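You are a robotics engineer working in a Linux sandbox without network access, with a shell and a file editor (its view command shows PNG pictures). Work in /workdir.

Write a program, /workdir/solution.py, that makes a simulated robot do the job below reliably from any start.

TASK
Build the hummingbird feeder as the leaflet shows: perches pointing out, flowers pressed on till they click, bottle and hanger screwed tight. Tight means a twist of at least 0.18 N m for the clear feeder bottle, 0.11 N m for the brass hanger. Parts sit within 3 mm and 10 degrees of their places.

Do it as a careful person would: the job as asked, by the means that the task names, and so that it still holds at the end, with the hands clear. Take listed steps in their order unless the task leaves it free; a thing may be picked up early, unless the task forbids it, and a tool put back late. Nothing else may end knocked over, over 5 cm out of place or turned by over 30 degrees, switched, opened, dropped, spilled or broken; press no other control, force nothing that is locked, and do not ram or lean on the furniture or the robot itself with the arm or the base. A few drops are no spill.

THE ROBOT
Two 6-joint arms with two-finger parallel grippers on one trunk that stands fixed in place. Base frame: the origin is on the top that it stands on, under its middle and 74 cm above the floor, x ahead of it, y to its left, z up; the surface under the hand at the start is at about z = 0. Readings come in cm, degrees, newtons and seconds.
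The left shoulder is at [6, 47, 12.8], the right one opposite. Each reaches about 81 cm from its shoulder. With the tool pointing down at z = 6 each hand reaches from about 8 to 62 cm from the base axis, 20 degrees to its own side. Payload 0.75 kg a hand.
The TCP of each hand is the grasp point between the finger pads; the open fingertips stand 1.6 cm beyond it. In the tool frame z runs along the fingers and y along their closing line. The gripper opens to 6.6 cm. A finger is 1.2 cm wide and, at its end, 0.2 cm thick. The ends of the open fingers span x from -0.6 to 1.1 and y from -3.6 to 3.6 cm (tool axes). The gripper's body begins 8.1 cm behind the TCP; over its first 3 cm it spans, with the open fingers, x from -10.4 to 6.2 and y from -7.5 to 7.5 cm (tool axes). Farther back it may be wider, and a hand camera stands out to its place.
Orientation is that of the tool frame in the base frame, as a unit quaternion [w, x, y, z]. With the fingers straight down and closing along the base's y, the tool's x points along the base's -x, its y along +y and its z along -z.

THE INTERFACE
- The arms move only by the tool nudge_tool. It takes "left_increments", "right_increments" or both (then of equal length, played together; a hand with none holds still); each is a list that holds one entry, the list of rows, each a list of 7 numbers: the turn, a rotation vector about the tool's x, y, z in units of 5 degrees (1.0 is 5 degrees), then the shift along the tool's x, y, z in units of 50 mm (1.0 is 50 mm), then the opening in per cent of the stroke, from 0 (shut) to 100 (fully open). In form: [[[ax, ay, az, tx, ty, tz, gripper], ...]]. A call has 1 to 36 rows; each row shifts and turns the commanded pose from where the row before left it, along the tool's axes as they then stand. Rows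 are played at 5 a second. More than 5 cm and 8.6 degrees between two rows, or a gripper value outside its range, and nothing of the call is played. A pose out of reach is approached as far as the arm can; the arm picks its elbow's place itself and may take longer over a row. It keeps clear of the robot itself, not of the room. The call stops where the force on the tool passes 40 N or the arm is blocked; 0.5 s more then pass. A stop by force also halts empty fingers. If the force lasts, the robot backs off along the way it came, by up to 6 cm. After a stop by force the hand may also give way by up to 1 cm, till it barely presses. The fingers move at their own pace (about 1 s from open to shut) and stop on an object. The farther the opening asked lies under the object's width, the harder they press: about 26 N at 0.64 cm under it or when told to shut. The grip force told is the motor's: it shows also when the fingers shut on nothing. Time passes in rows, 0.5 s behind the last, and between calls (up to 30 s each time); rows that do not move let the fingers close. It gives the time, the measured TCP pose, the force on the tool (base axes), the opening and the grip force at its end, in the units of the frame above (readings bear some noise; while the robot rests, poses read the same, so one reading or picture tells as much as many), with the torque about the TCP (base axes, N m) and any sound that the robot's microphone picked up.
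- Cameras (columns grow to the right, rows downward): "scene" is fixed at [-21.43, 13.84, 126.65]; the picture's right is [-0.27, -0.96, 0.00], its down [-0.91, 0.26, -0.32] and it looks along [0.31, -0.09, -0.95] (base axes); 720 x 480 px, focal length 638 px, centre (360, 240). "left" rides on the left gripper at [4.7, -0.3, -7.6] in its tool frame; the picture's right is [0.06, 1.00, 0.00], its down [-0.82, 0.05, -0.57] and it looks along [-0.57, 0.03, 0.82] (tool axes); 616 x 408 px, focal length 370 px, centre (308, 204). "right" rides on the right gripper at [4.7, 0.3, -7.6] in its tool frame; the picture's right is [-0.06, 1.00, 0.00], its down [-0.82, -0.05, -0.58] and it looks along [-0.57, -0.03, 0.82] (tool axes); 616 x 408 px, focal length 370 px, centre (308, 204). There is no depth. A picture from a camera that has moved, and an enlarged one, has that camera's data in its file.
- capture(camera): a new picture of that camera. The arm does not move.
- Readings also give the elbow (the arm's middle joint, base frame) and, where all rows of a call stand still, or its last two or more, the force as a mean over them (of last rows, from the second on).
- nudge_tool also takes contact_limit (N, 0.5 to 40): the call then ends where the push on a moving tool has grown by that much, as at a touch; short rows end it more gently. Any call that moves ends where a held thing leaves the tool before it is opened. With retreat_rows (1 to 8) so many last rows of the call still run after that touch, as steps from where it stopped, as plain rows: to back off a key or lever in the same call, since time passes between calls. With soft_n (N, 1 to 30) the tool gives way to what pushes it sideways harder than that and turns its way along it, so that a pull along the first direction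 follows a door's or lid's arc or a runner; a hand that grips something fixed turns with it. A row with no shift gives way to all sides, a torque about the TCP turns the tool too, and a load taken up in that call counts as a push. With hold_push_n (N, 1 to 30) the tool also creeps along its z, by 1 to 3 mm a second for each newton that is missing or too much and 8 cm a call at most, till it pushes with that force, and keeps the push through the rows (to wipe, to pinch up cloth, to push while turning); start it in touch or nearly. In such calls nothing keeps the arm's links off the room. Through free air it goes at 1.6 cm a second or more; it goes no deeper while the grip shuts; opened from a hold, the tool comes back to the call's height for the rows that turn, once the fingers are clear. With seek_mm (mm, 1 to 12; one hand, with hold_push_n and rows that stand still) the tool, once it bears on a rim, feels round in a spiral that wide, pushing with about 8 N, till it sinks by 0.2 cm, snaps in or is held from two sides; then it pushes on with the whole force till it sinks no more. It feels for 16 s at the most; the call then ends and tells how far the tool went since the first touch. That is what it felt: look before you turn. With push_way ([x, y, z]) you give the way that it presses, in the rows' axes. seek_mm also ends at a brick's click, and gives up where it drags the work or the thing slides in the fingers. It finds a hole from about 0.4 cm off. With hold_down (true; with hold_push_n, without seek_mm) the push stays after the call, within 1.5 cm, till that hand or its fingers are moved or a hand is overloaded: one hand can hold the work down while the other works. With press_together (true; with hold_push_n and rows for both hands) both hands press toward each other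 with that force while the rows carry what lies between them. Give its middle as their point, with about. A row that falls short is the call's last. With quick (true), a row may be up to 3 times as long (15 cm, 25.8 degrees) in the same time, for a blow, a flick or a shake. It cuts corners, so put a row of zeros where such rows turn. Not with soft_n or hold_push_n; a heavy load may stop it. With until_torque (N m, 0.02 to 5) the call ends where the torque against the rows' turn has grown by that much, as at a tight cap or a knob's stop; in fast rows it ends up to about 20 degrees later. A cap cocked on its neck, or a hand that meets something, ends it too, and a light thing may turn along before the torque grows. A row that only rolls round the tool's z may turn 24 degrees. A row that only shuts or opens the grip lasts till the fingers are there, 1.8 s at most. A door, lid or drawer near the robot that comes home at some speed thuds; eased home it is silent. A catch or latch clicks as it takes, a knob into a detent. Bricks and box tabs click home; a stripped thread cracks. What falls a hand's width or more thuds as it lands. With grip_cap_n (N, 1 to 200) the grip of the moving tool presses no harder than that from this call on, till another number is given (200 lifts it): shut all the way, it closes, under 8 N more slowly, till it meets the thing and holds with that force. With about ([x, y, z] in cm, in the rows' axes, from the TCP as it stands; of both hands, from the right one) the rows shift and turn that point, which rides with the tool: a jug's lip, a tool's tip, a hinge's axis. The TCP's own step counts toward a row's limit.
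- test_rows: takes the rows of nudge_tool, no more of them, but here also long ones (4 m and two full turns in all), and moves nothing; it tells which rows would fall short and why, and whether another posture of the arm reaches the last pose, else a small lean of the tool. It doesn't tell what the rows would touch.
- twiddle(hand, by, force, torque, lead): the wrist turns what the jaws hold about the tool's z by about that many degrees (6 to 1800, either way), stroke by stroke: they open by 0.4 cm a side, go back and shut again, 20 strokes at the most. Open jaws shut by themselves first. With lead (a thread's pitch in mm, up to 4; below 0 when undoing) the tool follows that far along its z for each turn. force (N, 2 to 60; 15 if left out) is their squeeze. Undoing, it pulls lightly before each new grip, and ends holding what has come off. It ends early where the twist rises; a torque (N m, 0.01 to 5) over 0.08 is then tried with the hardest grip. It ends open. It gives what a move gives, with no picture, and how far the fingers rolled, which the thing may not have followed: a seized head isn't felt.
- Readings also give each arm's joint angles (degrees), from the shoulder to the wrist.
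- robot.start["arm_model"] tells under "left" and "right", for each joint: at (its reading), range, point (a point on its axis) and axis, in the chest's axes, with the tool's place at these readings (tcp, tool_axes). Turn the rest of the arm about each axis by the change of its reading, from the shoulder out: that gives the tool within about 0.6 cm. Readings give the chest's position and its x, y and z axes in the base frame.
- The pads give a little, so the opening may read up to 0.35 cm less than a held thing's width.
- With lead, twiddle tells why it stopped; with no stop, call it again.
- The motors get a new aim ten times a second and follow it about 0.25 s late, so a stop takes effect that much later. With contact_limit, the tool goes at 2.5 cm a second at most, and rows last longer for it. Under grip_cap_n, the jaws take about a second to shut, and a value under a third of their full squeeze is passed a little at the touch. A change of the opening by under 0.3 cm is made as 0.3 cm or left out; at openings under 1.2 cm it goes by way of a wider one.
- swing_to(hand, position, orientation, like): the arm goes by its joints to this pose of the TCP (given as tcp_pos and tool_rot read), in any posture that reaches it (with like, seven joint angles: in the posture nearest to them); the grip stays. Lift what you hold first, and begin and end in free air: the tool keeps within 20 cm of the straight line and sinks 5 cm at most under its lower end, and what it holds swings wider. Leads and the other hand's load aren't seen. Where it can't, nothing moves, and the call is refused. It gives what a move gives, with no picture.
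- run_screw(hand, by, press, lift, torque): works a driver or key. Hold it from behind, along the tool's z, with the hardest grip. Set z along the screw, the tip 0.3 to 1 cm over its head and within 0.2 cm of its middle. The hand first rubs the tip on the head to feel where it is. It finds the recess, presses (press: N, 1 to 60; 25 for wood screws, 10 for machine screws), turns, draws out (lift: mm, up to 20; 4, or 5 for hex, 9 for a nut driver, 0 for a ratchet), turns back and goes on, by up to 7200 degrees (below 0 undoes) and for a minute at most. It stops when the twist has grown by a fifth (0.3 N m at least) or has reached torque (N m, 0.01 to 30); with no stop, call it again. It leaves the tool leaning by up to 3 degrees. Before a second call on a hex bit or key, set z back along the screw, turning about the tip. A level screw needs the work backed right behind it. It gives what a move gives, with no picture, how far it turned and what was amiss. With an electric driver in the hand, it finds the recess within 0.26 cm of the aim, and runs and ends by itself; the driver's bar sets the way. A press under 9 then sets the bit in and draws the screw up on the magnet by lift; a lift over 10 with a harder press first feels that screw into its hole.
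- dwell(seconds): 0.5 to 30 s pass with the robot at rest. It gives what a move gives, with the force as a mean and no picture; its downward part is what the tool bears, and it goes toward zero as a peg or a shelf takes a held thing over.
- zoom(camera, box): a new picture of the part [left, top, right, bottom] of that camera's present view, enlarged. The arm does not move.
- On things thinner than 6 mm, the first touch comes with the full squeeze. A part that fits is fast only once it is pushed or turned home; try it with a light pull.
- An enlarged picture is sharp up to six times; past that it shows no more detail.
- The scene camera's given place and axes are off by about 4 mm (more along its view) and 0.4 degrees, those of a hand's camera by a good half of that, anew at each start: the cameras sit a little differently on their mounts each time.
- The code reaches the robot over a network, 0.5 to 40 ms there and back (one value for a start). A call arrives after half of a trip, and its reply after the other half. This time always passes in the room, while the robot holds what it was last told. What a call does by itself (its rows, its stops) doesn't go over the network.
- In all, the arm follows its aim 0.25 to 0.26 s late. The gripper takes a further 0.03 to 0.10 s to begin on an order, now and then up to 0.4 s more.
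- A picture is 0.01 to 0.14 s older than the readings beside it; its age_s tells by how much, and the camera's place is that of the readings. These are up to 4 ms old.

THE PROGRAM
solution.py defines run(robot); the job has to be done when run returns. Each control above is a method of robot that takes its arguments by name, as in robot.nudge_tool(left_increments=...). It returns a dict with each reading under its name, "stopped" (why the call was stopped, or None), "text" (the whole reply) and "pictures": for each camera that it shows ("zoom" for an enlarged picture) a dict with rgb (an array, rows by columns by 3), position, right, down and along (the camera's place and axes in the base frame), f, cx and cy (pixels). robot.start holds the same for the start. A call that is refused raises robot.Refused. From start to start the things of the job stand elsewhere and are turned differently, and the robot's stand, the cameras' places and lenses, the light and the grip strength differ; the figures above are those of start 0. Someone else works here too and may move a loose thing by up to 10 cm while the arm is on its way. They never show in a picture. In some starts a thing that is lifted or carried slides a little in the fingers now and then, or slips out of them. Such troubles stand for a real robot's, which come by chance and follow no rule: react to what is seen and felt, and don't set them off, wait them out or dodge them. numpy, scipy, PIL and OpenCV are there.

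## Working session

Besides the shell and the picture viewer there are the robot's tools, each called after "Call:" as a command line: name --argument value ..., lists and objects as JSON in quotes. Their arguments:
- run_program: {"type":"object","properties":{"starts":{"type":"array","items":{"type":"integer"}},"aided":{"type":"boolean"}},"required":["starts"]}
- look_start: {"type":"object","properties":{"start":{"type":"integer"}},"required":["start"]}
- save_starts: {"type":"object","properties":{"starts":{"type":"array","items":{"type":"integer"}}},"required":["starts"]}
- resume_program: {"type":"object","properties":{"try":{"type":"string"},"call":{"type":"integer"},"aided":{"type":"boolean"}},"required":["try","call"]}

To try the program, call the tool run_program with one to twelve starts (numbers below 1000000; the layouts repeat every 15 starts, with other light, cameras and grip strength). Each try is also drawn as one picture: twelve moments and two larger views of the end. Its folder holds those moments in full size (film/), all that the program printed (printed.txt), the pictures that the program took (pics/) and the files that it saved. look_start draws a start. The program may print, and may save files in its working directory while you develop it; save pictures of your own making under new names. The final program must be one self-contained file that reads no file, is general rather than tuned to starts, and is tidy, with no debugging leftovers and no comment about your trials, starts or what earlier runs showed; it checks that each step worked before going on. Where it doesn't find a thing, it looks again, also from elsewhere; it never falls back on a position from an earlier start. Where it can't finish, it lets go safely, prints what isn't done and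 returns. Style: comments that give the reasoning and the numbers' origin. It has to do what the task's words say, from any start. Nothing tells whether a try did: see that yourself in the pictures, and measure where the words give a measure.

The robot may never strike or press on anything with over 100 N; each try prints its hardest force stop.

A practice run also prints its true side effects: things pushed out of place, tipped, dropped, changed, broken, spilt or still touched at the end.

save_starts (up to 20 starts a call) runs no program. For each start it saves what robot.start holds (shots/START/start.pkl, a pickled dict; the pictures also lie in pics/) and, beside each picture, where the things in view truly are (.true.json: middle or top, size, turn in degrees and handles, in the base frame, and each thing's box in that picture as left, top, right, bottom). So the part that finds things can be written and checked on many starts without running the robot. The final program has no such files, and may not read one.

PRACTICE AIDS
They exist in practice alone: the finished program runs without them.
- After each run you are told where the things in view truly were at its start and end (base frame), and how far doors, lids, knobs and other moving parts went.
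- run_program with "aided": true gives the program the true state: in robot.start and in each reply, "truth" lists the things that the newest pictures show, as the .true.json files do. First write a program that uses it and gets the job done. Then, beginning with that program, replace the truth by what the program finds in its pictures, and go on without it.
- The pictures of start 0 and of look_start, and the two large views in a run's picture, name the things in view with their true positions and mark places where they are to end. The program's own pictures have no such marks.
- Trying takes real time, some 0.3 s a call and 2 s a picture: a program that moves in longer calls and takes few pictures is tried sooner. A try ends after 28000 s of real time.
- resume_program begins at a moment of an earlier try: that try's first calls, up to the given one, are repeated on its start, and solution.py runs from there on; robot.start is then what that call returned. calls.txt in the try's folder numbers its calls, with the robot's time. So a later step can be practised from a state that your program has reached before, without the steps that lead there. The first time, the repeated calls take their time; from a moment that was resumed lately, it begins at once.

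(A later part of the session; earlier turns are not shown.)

```bash
cd /workdir; cat src/e_calib.py src/f_room.py src/g_find.py
```

```text
def calibrate(sightings, base):
    """Finds each arm's joint offsets and camera mount from fits of the standing base.

    sightings are (arm, joints, fit). The spreads are the robot's stated errors.
    Returns the base's pose and each sighting's misfit, in standard deviations.
    """
    arms = list({arm.side: arm for arm, _, _ in sightings}.values())
    spread = np.r_[10, 10, 1, np.tile(np.r_[np.full(6, 3 * DEG), np.full(3, 0.23), np.full(3, 0.3 * DEG)], len(arms))]
    # Even a perfect fit is only as good as the arm repeats: 0.3 mm and 0.1 degree.
    floor = np.diag(np.r_[np.full(3, 0.03), np.full(3, 0.1 * DEG)] ** 2)
    weights = [np.linalg.cholesky(np.linalg.inv(fit.covariance + floor)).T for _, _, fit in sightings]

    def misfits(values):
        frame = base @ upright(values[0], values[1], 0, values[2])
        for arm, own in zip(arms, values[3:].reshape(-1, 12)):
            arm.slip, arm.mount = own[:6].copy(), arm.told_mount @ step(own[6:])
        return frame, np.array([weight @ offset(fit.frame, inv(arm.forward(joints + arm.slip) @ arm.mount) @ frame)
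                                for weight, (arm, joints, fit) in zip(weights, sightings)])

    found = least_squares(lambda x: np.r_[misfits(x * spread)[1].ravel(), x], np.zeros(len(spread)),
                          loss="soft_l1", f_scale=2.5, max_nfev=40)
    frame, left = misfits(found.x * spread)
    return frame, norm(left)


# ----------------------------------------------------------------------------
# The room: what stands where, and ways for a hand through it.
# ----------------------------------------------------------------------------

class Trouble(Exception):
    """A step did not go as planned."""


def ring_of(radius, post):
    return [(*(radius * heading(k * FIFTH))[:2], *post) for k in range(5)]


# Upright posts (x, y, radius, top) that enclose each thing, in its own axes.
POSTS = {kind: np.array(posts, float) for kind, posts in dict(
    base=[(0, 0, 6.2, DECK_Z), (0, 0, 1.15, NECK_Z), *ring_of(PEG_R, (1.3, TAB_Z)),
          *ring_of(PEG_R, (0.5, PEG_Z)), *ring_of(NIPPLE_R, (0.4, NIPPLE_Z))],
    perch=[(0, 0, 1.1, 1.6), (1.9, 0, 0.6, 0.6), *((3.14, y, 0.55, 0.75) for y in (-1.7, -0.85, 0, 0.85, 1.7))],
    flower=[(0, 0, 1.4, 1.6)], gasket=[(0, 0, 1.9, 0.4)], cup=[(0, 0, 2.7, 2)],
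    rest=[(0, 0, 4.3, 0.8), *((x, 0, 1.3, RIDGE_Z) for x in (-2.3, 2.3))],
    bottle=[(0, 0, 2.8, LID_Z), (0, 0, 0.8, STUD_Z)], hanger=[(0, 0, 1.35, 4.2)]).items()}
# The robot's own mast (foot, clamp) and the feet and turrets of its arms.
FIXED = np.array([(0, 0, 5, 4), (0, 0, 4.5, 10), *((6, y, *post) for y in (47, -47) for post in ((10.3, 2), (6, 17)))])
POLE = np.array([(0, 0, 8), (-17, 0, 60)])


def posts_of(kind, frame):
    return np.insert(apply(frame, POSTS[kind][:, [0, 1, 3]]), 2, POSTS[kind][:, 2], axis=1)


def filled(xs, ys, zs):
    return block(*(np.linspace(low, high, int((high - low) / 2.2) + 2) for low, high in (xs, ys, zs)))


# The gripper's rail, the mount behind it, the camera and the wrist, in the tool's axes.
BODY = np.vstack([filled((-2.7, 2.7), (-7.5, 7.5), (-11, -8.1)), filled((-10.4, -2.7), (-3, 3), (-15, -10.5)),
                  filled((2.7, 6.2), (-2.5, 2.5), (-10, -7.5)), filled((-3, 3), (-3, 3), (-22, -13))])


def hand_points(opening, load=None):
    """Points on a hand and on what it holds, each with the room (cm) that it asks for."""
    points = [np.c_[BODY, np.full(len(BODY), 0.9)]]
    for back in (0, 0.8, 1.8, 3, 4.5, 6):  # the fingers grow wider and thicker from the tip
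        ys = opening / 2 + np.array([0.1 * back, 0.25 + 0.32 * back])
        finger = block(np.linspace(-0.14 - 0.37 * back, 0.81 + 0.25 * back, 3), np.r_[ys, -ys], [1.62 - back])
        points.append(np.c_[finger, np.full(len(finger), 0.15 + 0.08 * back)])
    for x, y, radius, top in POSTS[load.kind] if load else ():
        held = lathe([(radius, z) for z in np.linspace(0, top, int(top / 3) + 2)], 8, load.frame @ pose((x, y, 0)))
        points.append(np.c_[held, np.zeros(len(held))])
    return np.vstack(points)


class Thing:
    """Its frame is in the room when loose, on the base when built in, in the tool when held."""

    def __init__(self, kind, frame):
        self.kind, self.frame, self.fast = kind, frame, False


class Room:
    def __init__(self):
        self.base = self.leaflet = self.rest = None
        self.loose, self.built = [], []

    def posts(self, without=None, base=None):
        """The posts of all things but one; with base, as if the feeder stood at that pose."""
        base = self.base.frame if base is None else base
        placed = [(self.base, base), *((thing, base @ thing.frame) for thing in self.built),
                  *((thing, thing.frame) for thing in (self.rest, *self.loose) if thing)]
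        return np.vstack([FIXED, *(posts_of(thing.kind, frame) for thing, frame in placed if thing is not without)])

    def gaps(self, points, posts):
        """How far each point is from the nearest post, the mast's pole or the leaflet."""
        out, up = norm(points[:, None, :2] - posts[:, :2]) - posts[:, 2], points[:, 2:] - posts[:, 3]
        gap = np.where((out > 0) & (up > 0), np.hypot(out, up), np.maximum(out, up)).min(1)
        along = (POLE[1] - POLE[0]) / norm(POLE[1] - POLE[0])
        gap = np.minimum(gap, norm(np.cross(points - POLE[0], along)) - 2.3)
        if self.leaflet is not None:
            x, y, z = apply(inv(self.leaflet), points).T
            beyond = [(z - 1) * np.sin(LEAN) - x * np.cos(LEAN), -x, np.abs(y) - 22, z - 26.5, x - 19.3]
            gap = np.minimum(gap, np.max(beyond, axis=0) - 0.7)  # its place is known less well
        return gap

    def clearance(self, arm, tool, points, posts):
        """The room to spare (cm) for a hand at this pose; far below 0 if its arm can't take it."""
        joints = arm.inverse(tool) - arm.slip
        elbow = arm.links(joints)[0]
        # A nearly straight arm is weak, and an elbow that leans far back may meet a wall.
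        if (((joints < arm.range[0] + 3 * DEG) | (joints > arm.range[1] - 3 * DEG)).any() or joints[2] < 24 * DEG
                or abs(elbow[1]) > abs(arm.shoulder[1]) + 10 or elbow[0] < arm.shoulder[0] - 16):
            return -10.0
        placed = apply(tool, points[:, :3])
        table = np.where(points[:, 3] < 0.5, np.inf, placed[:, 2])  # only fingertips and loads go down to it
        return (np.minimum(self.gaps(placed, posts), table) - points[:, 3]).min()

    def route(self, arm, goal):
        """The stops of the lowest, plainest way to a pose that keeps 1.2 cm to spare, or None."""
        points, posts, start = hand_points(max(arm.opening, arm.width), arm.load), self.posts(), arm.hand
        spare = [self.clearance(arm, tool, points, posts) for tool in (start, goal)]
        if spare[1] < 0:
            return None

        def need(tool):
            """Less room will do near an end that has less itself."""
            return min(1.2, *(least - 0.2 + max(0, norm(end[:3, 3] - tool[:3, 3]) - 3) * max(0.25, -least / 3)
                              for least, end in zip(spare, (start, goal))))

        def free(stops):
            tools = arm.path([start, *stops], 2.0)
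            return all(self.clearance(arm, tool, points, posts) > need(tool) for tool in tools[::-3] + tools)

        for via in (None, (22, 24), (20, 10), (30, 36), (14, 20), (24, 0)):
            for height in (0, 9, 13, 17, 21, 26, 31):
                above = [raised(end, max(0, height - end[2, 3])) for end in (start, goal)]
                if via is None:
                    ways = [above]
                else:
                    middle = [pose((via[0], arm.sign * via[1], max(height, 9)), end[:3, :3]) for end in (start, goal)]
                    ways = [middle, [above[0], *middle, above[1]], [above[0], *middle], [*middle, above[1]]]
                for way in ways:
                    if free([*way, goal]):
                        return [*way, goal]
        return None


# ----------------------------------------------------------------------------
# Finding: pictures are laid out as a plan of the table and searched for shapes.
# ----------------------------------------------------------------------------

SCALE, CORNER, EXTENT = 4, np.array([-25.0, -55.0]), (340, 440)  # px a cm, cm, px

# For each part: how many there are, the height of its foot, the colour and the
# height that it shows from above, the turn after which it looks the same again,
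# and at how many turns within that its shape is tried, and then its edges.
LOOKS = dict(base=(1, 0, RED, 1.5, FIFTH, 9, 1), perch=(5, 0, GREEN, 0.7, 2 * np.pi, 24, 1),
             flower=(5, 0, YELLOW, 1.4, FIFTH, 1, 3), gasket=(1, RIDGE_Z, DARK, 2.1, 0, 1, 1),
             bottle=(1, 0, RED, 11, 0, 1, 1), cup=(1, 0, RED, 1.4, 0, 1, 1), hanger=(1, 0, BRASS, 1.2, np.pi, 1, 6),
             rest=(1, 0, CLEAR, 0.8, np.pi, 1, 12))
PARTS = ("perch", "flower", "gasket", "bottle", "cup", "hanger")


def balance(views):
    """Sets one camera's gain so that the wooden top, which fills most views, has its usual colour."""
    rgb = np.vstack([view.rgb[:view.height // 2].reshape(-1, 3)[::23] for view in views]) + 1
    r, g, b = rgb.T
    wood = rgb[(r > 50) & (g > 0.68 * r) & (g < r) & (b < 0.72 * g) & (b > 0.3 * g)]
    gain = np.float32([190, 158, 86] / np.median(wood, axis=0) if len(wood) > 1000 else np.ones(3))
    views[0].arm.gain = views[0].arm.gain * gain
    for view in views:
        view.rgb *= gain


def stencil(kind, yaw):
    """Weights on the plan that sum a part's own colour, and weights for a band round it."""
    colour, size = LOOKS[kind][2], int((POSTS[kind][:, 2] + norm(POSTS[kind][:, :2])).max() * SCALE) + 5
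    top = np.zeros((2 * size + 1,) * 2, np.uint8)
    for solid in sorted(MODEL[kind], key=lambda solid: solid.points[:, 2].max()):
        if solid.colour in (colour, WHITE):
            corners = (apply(upright(0, 0, 0, yaw), solid.points)[:, :2] * SCALE + size) * 16
            cv2.fillConvexPoly(top, cv2.convexHull(corners.astype(np.int32)), int(solid.colour == colour), shift=4)
    band = cv2.dilate(top, cv2.getStructuringElement(cv2.MORPH_ELLIPSE, (9, 9))) - top
    return np.float32(top / top.sum()), np.float32(band / band.sum())


def layer(views, colour, height):
    """How much each place on the plan, at this height, shows a colour; and whether it shows."""
    total, weight = np.zeros((2, *EXTENT[::-1]), np.float32)
    grid = np.array([[1 / SCALE, 0, CORNER[0]], [0, 1 / SCALE, CORNER[1]], [0, 0, height], [0, 0, 1]])
    for view in views:
        warp = np.array([[view.f, 0, view.centre[0]], [0, view.f, view.centre[1]], [0, 0, 1]]) @ inv(view.camera)[:3] @ grid
        depth = warp[2, 0] * np.arange(EXTENT[0]) + warp[2, 1] * np.arange(EXTENT[1])[:, None] + warp[2, 2]
        like, free = (cv2.warpPerspective(np.float32(image), warp, EXTENT, flags=cv2.INTER_LINEAR | cv2.WARP_INVERSE_MAP)
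                      for image in (view.like(colour), view.free))
        free *= (depth > 4) * (depth < 70) * (30 / np.maximum(depth, 15)) ** 2  # near views count more
        total, weight = total + like * free, weight + free
    return total / np.maximum(weight, 1e-6), weight > 0.05


def candidates(views, kind):
    """Poses at which the views show something like this part, the likeliest first."""
    count, foot, colour, height, period, turns, _ = LOOKS[kind]
    like, white = layer(views, colour, height)[0], layer(views, WHITE, height)[0]
    scores = []
    for yaw in np.arange(turns) * period / turns:
        own, band = stencil(kind, yaw)
        # White paper all round marks a drawing on the leaflet.
        scores.append(cv2.filter2D(like, -1, own - 0.7 * band) - cv2.filter2D(white, -1, 0.7 * band))
    best, turn = np.max(scores, axis=0), np.argmax(scores, axis=0)
    found = []
    while best.max() > 0.22 and len(found) < count + 3:
        row, column = np.unravel_index(best.argmax(), best.shape)
        found.append(upright(*(CORNER + np.array([column, row]) / SCALE), foot, turn[row, column] * period / turns))
        cv2.circle(best, (int(column), int(row)), int(len(own) / 2 - 3), 0, -1)
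    return found


def shown(view, kind, frame):
    """The share of a part that lies in a view and is not behind the fingers."""
    points = apply(inv(view.camera) @ frame, np.vstack([solid.points[::5] for solid in MODEL[kind]]))
    pixels = view.project(points)
    columns, rows = pixels[view.inside(pixels, 2) & (points[:, 2] > 2)].astype(int).T
    return view.free[rows, columns].sum() / len(points)


def locate(view, kind, frame, spread, others=(), turns=1, reaches=(12, 8, 5, 3, 2.5)):
    """Fits a part near a pose in the room (spread in cm and degrees); the fit's .place is its pose there."""
    eye, spread = inv(view.camera), np.array(spread) * [1, 1, 1, DEG, DEG, DEG]
    others = [view.fingers, *view.load, *((MODEL[name], eye @ place) for name, place in others)]
    guesses = [frame] + [frame @ upright(0, 0, 0, k * LOOKS[kind][4] / turns) for k in range(1, turns)]
    fit = max((Fit(view, MODEL[kind], eye @ guess, spread, others, reaches) for guess in guesses),
              key=lambda fit: fit.quality)
    fit.place = view.camera @ fit.frame
    return fit


def confirm(views, kind, frame, others=()):
    """The fit of a part near a pose in the first of the three nearest views that shows it, or None."""
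    good = sorted((view for view in views if shown(view, kind, frame) > 0.8),
                  key=lambda view: norm(view.camera[:3, 3] - frame[:3, 3]))
    for view in good[:3]:
        fit = locate(view, kind, frame, (0.7, 0.7, 0.1, 0.3, 0.3, 15), others, LOOKS[kind][6], (16, 10, 6, 3, 2.5))
        if fit.quality > 0.5:
            return fit
    return None


def find(views, kind):
    """The parts of a kind that stand upright in the views, the surest first."""
    fits = []
    for fit in filter(None, (confirm(views, kind, frame) for frame in candidates(views, kind))):
        if all(norm(fit.place[:2, 3] - other.place[:2, 3]) > 1.5 for other in fits):
            fits.append(fit)
    return sorted(fits, key=lambda fit: -fit.quality)[:LOOKS[kind][0]]


def find_leaflet(views):
    """The pose of the leaflet's lower edge, x into the page: white within its rim, no white below."""
    def on_page(across, up):
        return [(v * np.sin(LEAN), u, 0.8 + v * np.cos(LEAN)) for u in across for v in up]

    row = np.linspace(-20, 20, 11)
    column = np.linspace(2, 14, 6)
    points = np.array([*on_page(row, [0.8, 3]), *on_page([-20.2, 20.2], column),
                       *on_page([-22, 22], column), *((x, u, 0) for u in row for x in (-0.8, -3))])
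    sign = np.repeat([1, -1], len(points) // 2)
    centre, best = np.array([18.0, 0, 0]), 0
    for size, counts in (((2, 3, 6 * DEG), (21, 12, 30)), ((0.7, 1, 2 * DEG), (3, 3, 3)), ((0.25, 0.35, 0.7 * DEG), (3, 3, 3))):
        trials = centre + block(*(np.arange(-n, n + 1) * s for s, n in zip(size, counts)))
        trials = trials[np.cos(trials[:, 2]) * np.sign(trials[:, 0] - 15) > 0.8]  # it faces the work
        cos, sin = np.cos(trials[:, 2:]), np.sin(trials[:, 2:])
        placed = np.stack([trials[:, :1] + cos * points[:, 0] - sin * points[:, 1],
                           trials[:, 1:2] + sin * points[:, 0] + cos * points[:, 1], points[:, 2] + 0 * cos], -1)
        total, weight = np.zeros((2, *placed.shape[:2]))
        for view in views:
            seen = apply(inv(view.camera), placed)
            pixels = view.project(seen)
            within = view.inside(pixels) & (seen[..., 2] > 5)
            columns, rows = pixels[within].astype(int).T
            weight[within] += view.free[rows, columns]
            total[within] += view.free[rows, columns] * view.like(WHITE)[rows, columns]
        white = total / (weight + 0.3)
        scores = (white * sign).sum(1) / (sign > 0).sum()
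        centre, best = trials[scores.argmax()], scores.max()
    return upright(*centre[:2], 0, centre[2]) if best > 0.25 else None
```

```bash
cd /workdir; cat src/h_hands.py
```

```text
# ----------------------------------------------------------------------------
# Getting about, getting to know the table, and taking and leaving things.
# ----------------------------------------------------------------------------

Grip = namedtuple("Grip", "on_part on_pad opening width release pitches")

# Where the pads close, as (x, z) on the part and in the tool; the opening before the
# grip, in it and after it; and the hand's pitches (degrees), the best first.
# What is screwed in lies on the tool's axis, so that the last joint alone turns it.
GRIPS = dict(base=Grip((0, 3.2), (0.3, 1.0), 4.0, 2.11, 3.6, (0,)),
             perch=Grip((0, 1.2), (0.3, 1.14), 3.6, 1.52, 2.8, (10, 20, 0, -10, 30, -20)),
             flower=Grip((0.27, 1.45), (0.1, 0.75), 4.4, 2.45, 3.8, (0, 10, -10, 20, 30)),
             gasket=Grip((0, 0.2), (0.3, 1.17), 5.4, 3.0, 4.3, (0, 10, -10)),
             bottle=Grip((0, 10), (0, 0.42), STROKE, 5.45, STROKE, (0,)),
             cup=Grip((0, 1.5), (0.2, 0.82), STROKE, 5.15, STROKE, (0, 10, -10, 20)),
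             hanger=Grip((0, 0.9), (0, 1.17), 4.0, 2.25, 4.0, (0,)))
MODEL["held gasket"] = make_gasket(GRIPS["gasket"].width)
FEEDER_R = 11.1  # to the ends of the perches' bars


def grip_pose(kind, pitch, yaw=0.0):
    """The tool's pose in a part's axes."""
    (x, z), (pad_x, pad_z) = GRIPS[kind][:2]
    return upright(0, 0, 0, yaw) @ hand_pose((x, 0, z), 0, pitch * DEG) @ pose((-pad_x, 0, -pad_z))


def turns_of(kind, frame):
    """The poses in which a part looks the same; twelve for a round one."""
    period = LOOKS[kind][4] or 30 * DEG
    return [frame @ upright(0, 0, 0, k * period) for k in range(round(2 * np.pi / period))]


def flat(frame, height=0.0):
    return upright(*frame[:2, 3], height, yaw_of(frame))


class Worker:
    def __init__(self, robot):
        self.arms, self.room, self.busy = [Arm(robot, side) for side in ("left", "right")], Room(), None

    def move(self, arm, *stops, **options):
        if not arm.go(*stops, **options):
            raise Trouble(f"the {arm.side} arm was stopped: {arm.reply['stopped'] or 'out of reach'}")

    def travel(self, arm, goal):
        """Takes a hand to a pose by a free way. One arm works at a time; the other is parked."""
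        if self.busy not in (None, arm):
            self.park(self.busy)
        self.busy, stops = arm, self.room.route(arm, goal)
        if stops is None:
            raise Trouble(f"there is no free way for the {arm.side} arm")
        self.move(arm, *stops)

    def park(self, arm):
        self.travel(arm, hand_pose((30, 47 * arm.sign, 30), 0))
        self.busy = None

    def effort(self, arm, tool, points, posts, limit=56):
        """How awkward a pose is (inf: not to be had): stretched, cramped, or with the wrist wound up."""
        reach = norm((tool[:3, 3] - arm.length * tool[:3, 2] - arm.shoulder)[:2])
        if reach > limit or min(self.room.clearance(arm, raised(tool, up), points, posts) for up in (0, 2.5, 5)) < 0:
            return np.inf
        body = self.room.clearance(arm, tool, points[:len(BODY)], posts)
        return 0.3 * max(0, reach - 44) + max(0, 2 - body) + (arm.inverse(tool)[5] / np.pi) ** 2

    def view_of(self, point, distance, arm=None, yaws=np.arange(12) * 30 * DEG, pitch=15, roll=0):
        """A picture from this far, with the point in its upper half, which the fingers leave free."""
        options, posts = [], self.room.posts()
        for one in [arm] if arm else [one for one in self.arms if one.load] or self.arms:
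            one.opening = one.opening if one.load else STROKE
            points = hand_points(max(one.opening, one.width), one.load)
            sight = np.array([-0.3, 0.42, 0.86] if one.load else [-0.33, 0, 0.94])  # past the load, if any
            for yaw, farther in product(yaws, (0, 5, 10)):
                tool = hand_pose((0, 0, 0), yaw, pitch * DEG) @ pose(axes=rot((roll * DEG, 0, 0)))
                tool[:3, 3] = point - apply(tool, one.mount[:3, 3] + (distance + farther) * sight)
                if self.room.clearance(one, tool, points, posts) > 1:
                    turn = abs(one.inverse(tool)[5] - one.joints[5])
                    options.append((self.effort(one, tool, points, posts) + turn + farther / 2 + 2 * (one is not self.busy),
                                    one, tool))
        for effort, one, tool in sorted(options, key=lambda option: option[0])[:3]:
            if effort < np.inf and self.room.route(one, tool):
                self.travel(one, tool)
                return one.look()
        return None

    def overview(self):
        """Pictures of the whole table, with the fingertips above the leaflet's top at 26.5 cm."""
        for arm in self.arms:
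            arm.opening = STROKE
            self.move(arm, raised(arm.hand, max(0, 29 - arm.hand[2, 3])), hand_pose((30, 47 * arm.sign, 30), 0))
        views = []
        for arm in self.arms:
            for x, y, yaw, pitch in ((30, 32, -100, 10), (24, 18, -160, 10), (12, 16, -60, 15),
                                     (26, 14, -15, 5), (32, 20, 50, 10), (16, 8, 95, 15)):
                self.move(arm, hand_pose((x, y * arm.sign, 29.5), yaw * arm.sign * DEG, pitch * DEG), pace=4.2)
                views.append(arm.look())
            self.move(arm, hand_pose((30, 47 * arm.sign, 30), 0), pace=4.2)
            balance([view for view in views if view.arm is arm])
        return views

    def get_bearings(self):
        """Calibrates both arms on the base, first from high up, then from near; finds all things."""
        room, views, sightings = self.room, self.overview(), []

        def note(view, spread):
            fits = [locate(view, "base", frame, spread, turns=3, reaches=(16, 12, 8, 5, 3, 2.5, 2.5))
                    for frame in candidates([view], "base")[:2] if shown(view, "base", frame) > 0.6]
            for fit in sorted(fits, key=lambda fit: -fit.quality)[:1]:
                if fit.quality > 0.5:
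                    room.base = room.base or Thing("base", flat(fit.place))
                    same = min(turns_of("base", fit.place), key=lambda frame: norm(offset(frame, room.base.frame)[3:]))
                    sightings.append((view.arm, view.joints, locate(view, "base", same, spread, reaches=(3, 2.5))))

        room.base = None
        for view in views:
            note(view, (2, 2, 2, 5, 5, 8))  # the hands truly lie up to 6 degrees off their readings
        if len(sightings) < 2:
            raise Trouble("the feeder's base is not to be seen")
        room.base.frame = calibrate(sightings, room.base.frame)[0]
        room.leaflet = find_leaflet(views)
        self.take_stock(views)
        for arm in self.arms:
            bearing = np.arctan2(*(room.base.frame[:3, 3] - arm.shoulder)[1::-1])
            for turn, pitch, roll in ((130, 5, -8), (65, 20, 8), (0, -5, 0), (-65, 20, -8), (-130, 5, 8)):
                view = self.view_of(room.base.frame[:3, 3], 21, arm, [bearing + arm.sign * turn * DEG], pitch, roll)
                if view:
                    views.append(view)
                    note(view, (1, 1, 1, 2, 2, 8))
        room.base.frame, misfits = calibrate(sightings, room.base.frame)
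        # Six numbers that each miss by one deviation make a misfit of 2.4.
        if any(sum(misfit < 4 for misfit, seen in zip(misfits, sightings) if seen[0] is arm) < 4 for arm in self.arms):
            raise Trouble("the pictures of the base do not agree")
        room.leaflet = find_leaflet(views)
        self.take_stock(views)

    def take_stock(self, views, kinds=PARTS):
        """Puts what the views show in the place of the loose parts that they ought to show."""
        room = self.room
        for kind in kinds:
            built = [room.base.frame @ thing.frame for thing in room.built if thing.kind == kind]
            seen = [flat(fit.place, LOOKS[kind][1]) for fit in find(views, kind)
                    if norm(fit.place[:2, 3] - room.base.frame[:2, 3]) > 6.5
                    and all(norm(fit.place[:2, 3] - frame[:2, 3]) > 2 for frame in built)]
            unseen = [thing.frame for thing in room.loose if thing.kind == kind
                      and all(shown(view, kind, thing.frame) < 0.9 for view in views)
                      and all(norm(thing.frame[:2, 3] - frame[:2, 3]) > 2 for frame in seen)]
            room.loose = [thing for thing in room.loose if thing.kind != kind]
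            room.loose += [Thing(kind, frame) for frame in (seen + unseen)[:LOOKS[kind][0] - len(built)]]
            fit = confirm(views, "rest", flat(seen[0]), [(kind, seen[0])]) if kind == "gasket" and seen else None
            if fit:
                room.rest = Thing("rest", flat(fit.place))

    def count(self, kind):
        return sum(thing.kind == kind for thing in self.room.loose + self.room.built)

    def search(self, kind, near):
        """Looks for a missing part round where it was last, from two sides, then all over the table."""
        views = []
        for yaws in (np.arange(6) * 30 * DEG, np.arange(6, 12) * 30 * DEG):
            views += filter(None, [self.view_of(near * (1, 1, 0), 34, yaws=yaws, pitch=20)])
            if views:
                self.take_stock(views, [kind])
            if self.count(kind) == LOOKS[kind][0]:
                return
        if self.busy:
            self.park(self.busy)
        self.take_stock(self.overview())

    def see_base(self, view):
        """Finds the base anew in a picture, near where it was. False if it isn't there."""
        room = self.room
        bottles = [thing for thing in room.built if thing.kind == "bottle"]
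        whole = [thing for thing in bottles if thing.fast]
        others = [(thing.kind, room.base.frame @ thing.frame) for thing in room.built if thing not in whole]
        # Screwing may have spun it, but by then it looks the same every fifth of a turn.
        for wide, reaches in ((0.2, (8, 5, 3, 2.5)), (0.8, (24, 16, 10, 6, 3, 2.5))):
            fits = [locate(view, "feeder" if whole else "base", flat(room.base.frame) @ turn,
                           (wide, wide, 0.08, 0.2, 0.2, 5 if bottles else 7 * wide),
                           [(kind, room.base.frame @ turn @ inv(room.base.frame) @ frame) for kind, frame in others],
                           reaches=reaches)
                    for angle in (range(-36, 36, 12) if bottles else [0]) for turn in [upright(0, 0, 0, angle * DEG)]]
            fit = max(fits, key=lambda fit: fit.quality)
            if fit.quality > 0.55:
                room.base.frame = fit.place
                return True
        return False

    def refind_base(self):
        room = self.room
        for yaws in (np.arange(12) * 30 * DEG, np.arange(6) * 30 * DEG, np.arange(6, 12) * 30 * DEG):
            view, last = self.view_of(room.base.frame[:3, 3], 32, yaws=yaws), room.base.frame
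            for frame in [last, *candidates([view], "base")[:2]] if view else ():
                room.base.frame = min(turns_of("base", frame), key=lambda other: norm(offset(other, last)[3:]))
                if self.see_base(view):
                    return
            room.base.frame = last
        raise Trouble("the base is not to be found")

    def take(self, arm, thing, grip):
        """Picks up a loose part with the tool at this pose in the part's axes."""
        kind, room = thing.kind, self.room
        arm.opening = GRIPS[kind].opening
        self.travel(arm, raised(thing.frame @ grip, 5))
        fit = locate(arm.look(), kind, thing.frame, (0.6, 0.6, 0.08, 0.2, 0.2, 6 if LOOKS[kind][4] else 0.01),
                     reaches=(24, 16, 10, 6, 3, 2.5))
        if fit.quality < 0.55:
            room.loose.remove(thing)
            self.move(arm, raised(arm.hand, 3))
            self.search(kind, thing.frame[:3, 3])
            raise Trouble(f"the {kind} is no longer where it was")
        thing.frame = flat(fit.place, fit.place[2, 3])
        self.move(arm, raised(thing.frame @ grip, 2.2))
        if not arm.approach(thing.frame @ grip, 0.15, 2):
            raise Trouble(f"the hand met something on its way to the {kind}")
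        room.loose.remove(thing)
        self.close(arm, kind, thing.frame, grip)
        self.move(arm, raised(arm.goal, 3), pace=1.5)

    def close(self, arm, kind, frame, grip):
        """Shuts the fingers on a part at this pose. The jaws centre it and square it."""
        arm.taken = pose((inv(arm.hand) @ frame)[:3, 3] * (1, 0, 1), inv(grip)[:3, :3])
        arm.load = Thing(kind, arm.taken)
        # The rubber ring is held by the jaws' place alone, with 2 N, so that it stays nearly round.
        arm.grip(GRIPS[kind].width if kind == "gasket" else 0)
        if not self.holds(arm):
            raise Trouble(f"the fingers missed the {kind}")

    def holds(self, arm):
        """Whether the fingers stand as wide as their load is; the pads give by up to 0.35 cm."""
        return arm.load is not None and abs(arm.width - GRIPS[arm.load.kind].width) < 0.35

    def see_load(self, arm, view):
        """Finds how the held part sits in the fingers, and whether it has slid there."""
        kind, eye = arm.load.kind, view.camera @ inv(arm.mount)
        turn, shape = 1.5 if LOOKS[kind][4] else 0.01, "held gasket" if kind == "gasket" else kind
        view.load = []
        fit = locate(view, shape, eye @ arm.taken, (0.1, 0.04, 0.05, 0.7, 1.2, turn), reaches=(8, 5, 3, 2.5))
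        slid = locate(view, shape, eye @ arm.taken, (0.4, 0.05, 0.3, 1, 6, turn), reaches=(24, 16, 10, 6, 3, 2.5))
        if slid.quality > fit.quality + 0.06:
            fit, arm.taken = slid, inv(eye) @ slid.place
        if fit.quality < 0.3 or not self.holds(arm):
            raise Trouble(f"the {kind} is not seen in the fingers")
        arm.load.frame, view.load = inv(eye) @ fit.place, [(MODEL[shape], fit.frame)]
        return fit.place

    def let_go(self, arm, lift=5):
        """Opens the fingers without a load on them, and lifts them clear. Returns the part's pose."""
        load, frame = arm.load, arm.hand @ arm.load.frame
        arm.relax()
        arm.grip(GRIPS[load.kind].release)
        arm.load = None
        self.move(arm, raised(arm.hand, lift), pace=2)
        return frame

    def put_down(self, arm, frame):
        kind, goal = arm.load.kind, frame @ inv(arm.load.frame)
        self.travel(arm, raised(goal, 3))
        self.move(arm, raised(goal, 0.3), pace=1)
        arm.lean(2, goal)
        self.room.loose.append(Thing(kind, flat(self.let_go(arm), frame[2, 3])))

    def free_spots(self, kind, near, lane=()):
        """Upright poses with 4 cm of bare table round the part, away from the feeder; nearest first."""
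        spots = block(np.arange(8, 33, 2), np.arange(-34, 35, 2), [0.5])
        feeder = [(*point[:2], FEEDER_R, 3) for point in (self.room.base.frame[:3, 3], *lane)]
        spots = spots[self.room.gaps(spots, np.vstack([self.room.posts(), feeder])) > (4 if kind == "perch" else 2.8) + 3]
        return [upright(x, y, 0, k * 45 * DEG) for x, y, _ in spots[np.argsort(norm(spots - near))][::2] for k in range(8)]

    def lay_aside(self, arm):
        """Puts the held part down on a free spot where it can be taken again."""
        kind = arm.load.kind
        points, posts = hand_points(GRIPS[kind].opening), self.room.posts()
        for spot in self.free_spots(kind, arm.hand[:3, 3] * (1, 1, 0)):
            if self.effort(arm, spot @ inv(arm.load.frame), points, posts) < 1.5:
                return self.put_down(arm, spot)
        raise Trouble(f"there is no room to put the {kind} down")

    def shift(self, thing, user, lane=()):
        """Moves a loose part to a free spot where the arm that needs it can take it well."""
        kind, posts = thing.kind, self.room.posts(thing)
        points = hand_points(GRIPS[kind].opening)
        takes = [(self.effort(arm, thing.frame @ grip, points, posts) + abs(pitch) / 10, arm, grip)
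                 for arm in self.arms for pitch in (0, 15, -15, 30) for yaw in np.arange(4) * 90 * DEG
                 for grip in [grip_pose(kind, pitch, yaw)]]
        effort, arm, grip = min(takes, key=lambda take: take[0])
        usual = grip_pose(kind, GRIPS[kind].pitches[0])
        for spot in self.free_spots(kind, thing.frame[:3, 3], lane) if effort < np.inf else ():
            if self.effort(user, spot @ usual, points, posts) < 1.5 and self.effort(arm, spot @ grip, points, posts) < 3:
                self.take(arm, thing, grip)
                self.see_load(arm, arm.look())
                return self.put_down(arm, spot)
        raise Trouble(f"the {kind} is out of reach")

    def shift_base(self, goal):
        """Lifts the base by its neck, just off the table, and sets it down at this pose."""
        room, points = self.room, hand_points(GRIPS["base"].opening)
        start = flat(room.base.frame)
        change = np.r_[goal[:2, 3] - start[:2, 3], 0, wrap(yaw_of(goal) - yaw_of(start))]
        way = [upright(*(np.r_[start[:3, 3], yaw_of(start)] + share * change)) for share in np.linspace(0, 1, 9)]
        options, posts = [], room.posts(room.base)
        posts = posts[norm(posts[:, :2] - start[:2, 3]) > FEEDER_R - 0.5]  # what is built in rides along
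        for arm, yaw in product(self.arms, np.arange(24) * 15 * DEG):
            tools = [frame @ grip_pose("base", 0, yaw) for frame in way]
            if np.abs(np.diff([arm.inverse(tool)[5] for tool in tools])).max() < np.pi:
                options.append((max(self.effort(arm, tool, points, posts, 58) for tool in tools) + (arm is not self.busy),
                                arm, grip_pose("base", 0, yaw)))
        effort, arm, grip = min(options, key=lambda option: option[0])
        if effort == np.inf:
            raise Trouble("the base can't be taken by its neck")
        arm.opening = GRIPS["base"].opening
        self.travel(arm, raised(start @ grip, 5))
        if not self.see_base(arm.look()):
            raise Trouble("the base is no longer where it was")
        start = flat(room.base.frame)
        self.move(arm, raised(start @ grip, 2.2))
        arm.approach(start @ grip, 0.15, 2)
        try:
            self.close(arm, "base", start, grip)
            self.move(arm, *(raised(frame @ grip, 0.6) for frame in (start, *way[1:])), pace=2)
            self.move(arm, raised(goal @ grip, 0.05), pace=0.5)
        finally:
            room.base.frame = flat(self.let_go(arm))
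        if not self.see_base(arm.look()):
            self.refind_base()

    def make_room(self, arm):
        """Brings the base within easy reach of an arm, with room all round for the perches."""
        room, here = self.room, flat(self.room.base.frame)
        fixed = np.vstack([FIXED, *([(*room.rest.frame[:2, 3], 4.3, 2)] if room.rest else [])])
        loose = [thing for thing in room.loose if thing.kind != "gasket"]

        def lane(spot):
            return np.linspace(here[:3, 3], spot, 6) + EZ / 2

        def spare(spot, posts):
            """The room to spare at the end; on the way there may be as little as there is now."""
            gaps = room.gaps(lane(spot), posts) - FEEDER_R
            return min(gaps[-1], gaps.min() if gaps.min() < gaps[0] - 0.1 else np.inf)

        def in_way(spot):
            return [thing for thing, posts in zip(loose, own) if spare(spot, posts) < 0.4]

        own = [posts_of(thing.kind, thing.frame) for thing in loose]
        spots = [spot for spot in here[:3, 3] + block(np.arange(-6, 7), np.arange(-14, 15), [0]) if spare(spot, fixed) > 0.4]
        # The weights are in the same coin as effort(): a move costs 1, a part to clear away 3.
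        spot = min(spots, default=here[:3, 3], key=lambda spot: (
            0.5 * max(0, norm((spot - arm.shoulder)[:2]) - 46) + max(0, 1.5 - spare(spot, fixed)) + 3 * len(in_way(spot))
            + 0.1 * norm(spot - here[:3, 3]) + (norm(spot - here[:3, 3]) > 0)))
        for thing in in_way(spot):
            self.shift(thing, arm, lane(spot))
        if norm(spot - here[:3, 3]) > 0:
            self.shift_base(upright(*spot, yaw_of(here)))
```

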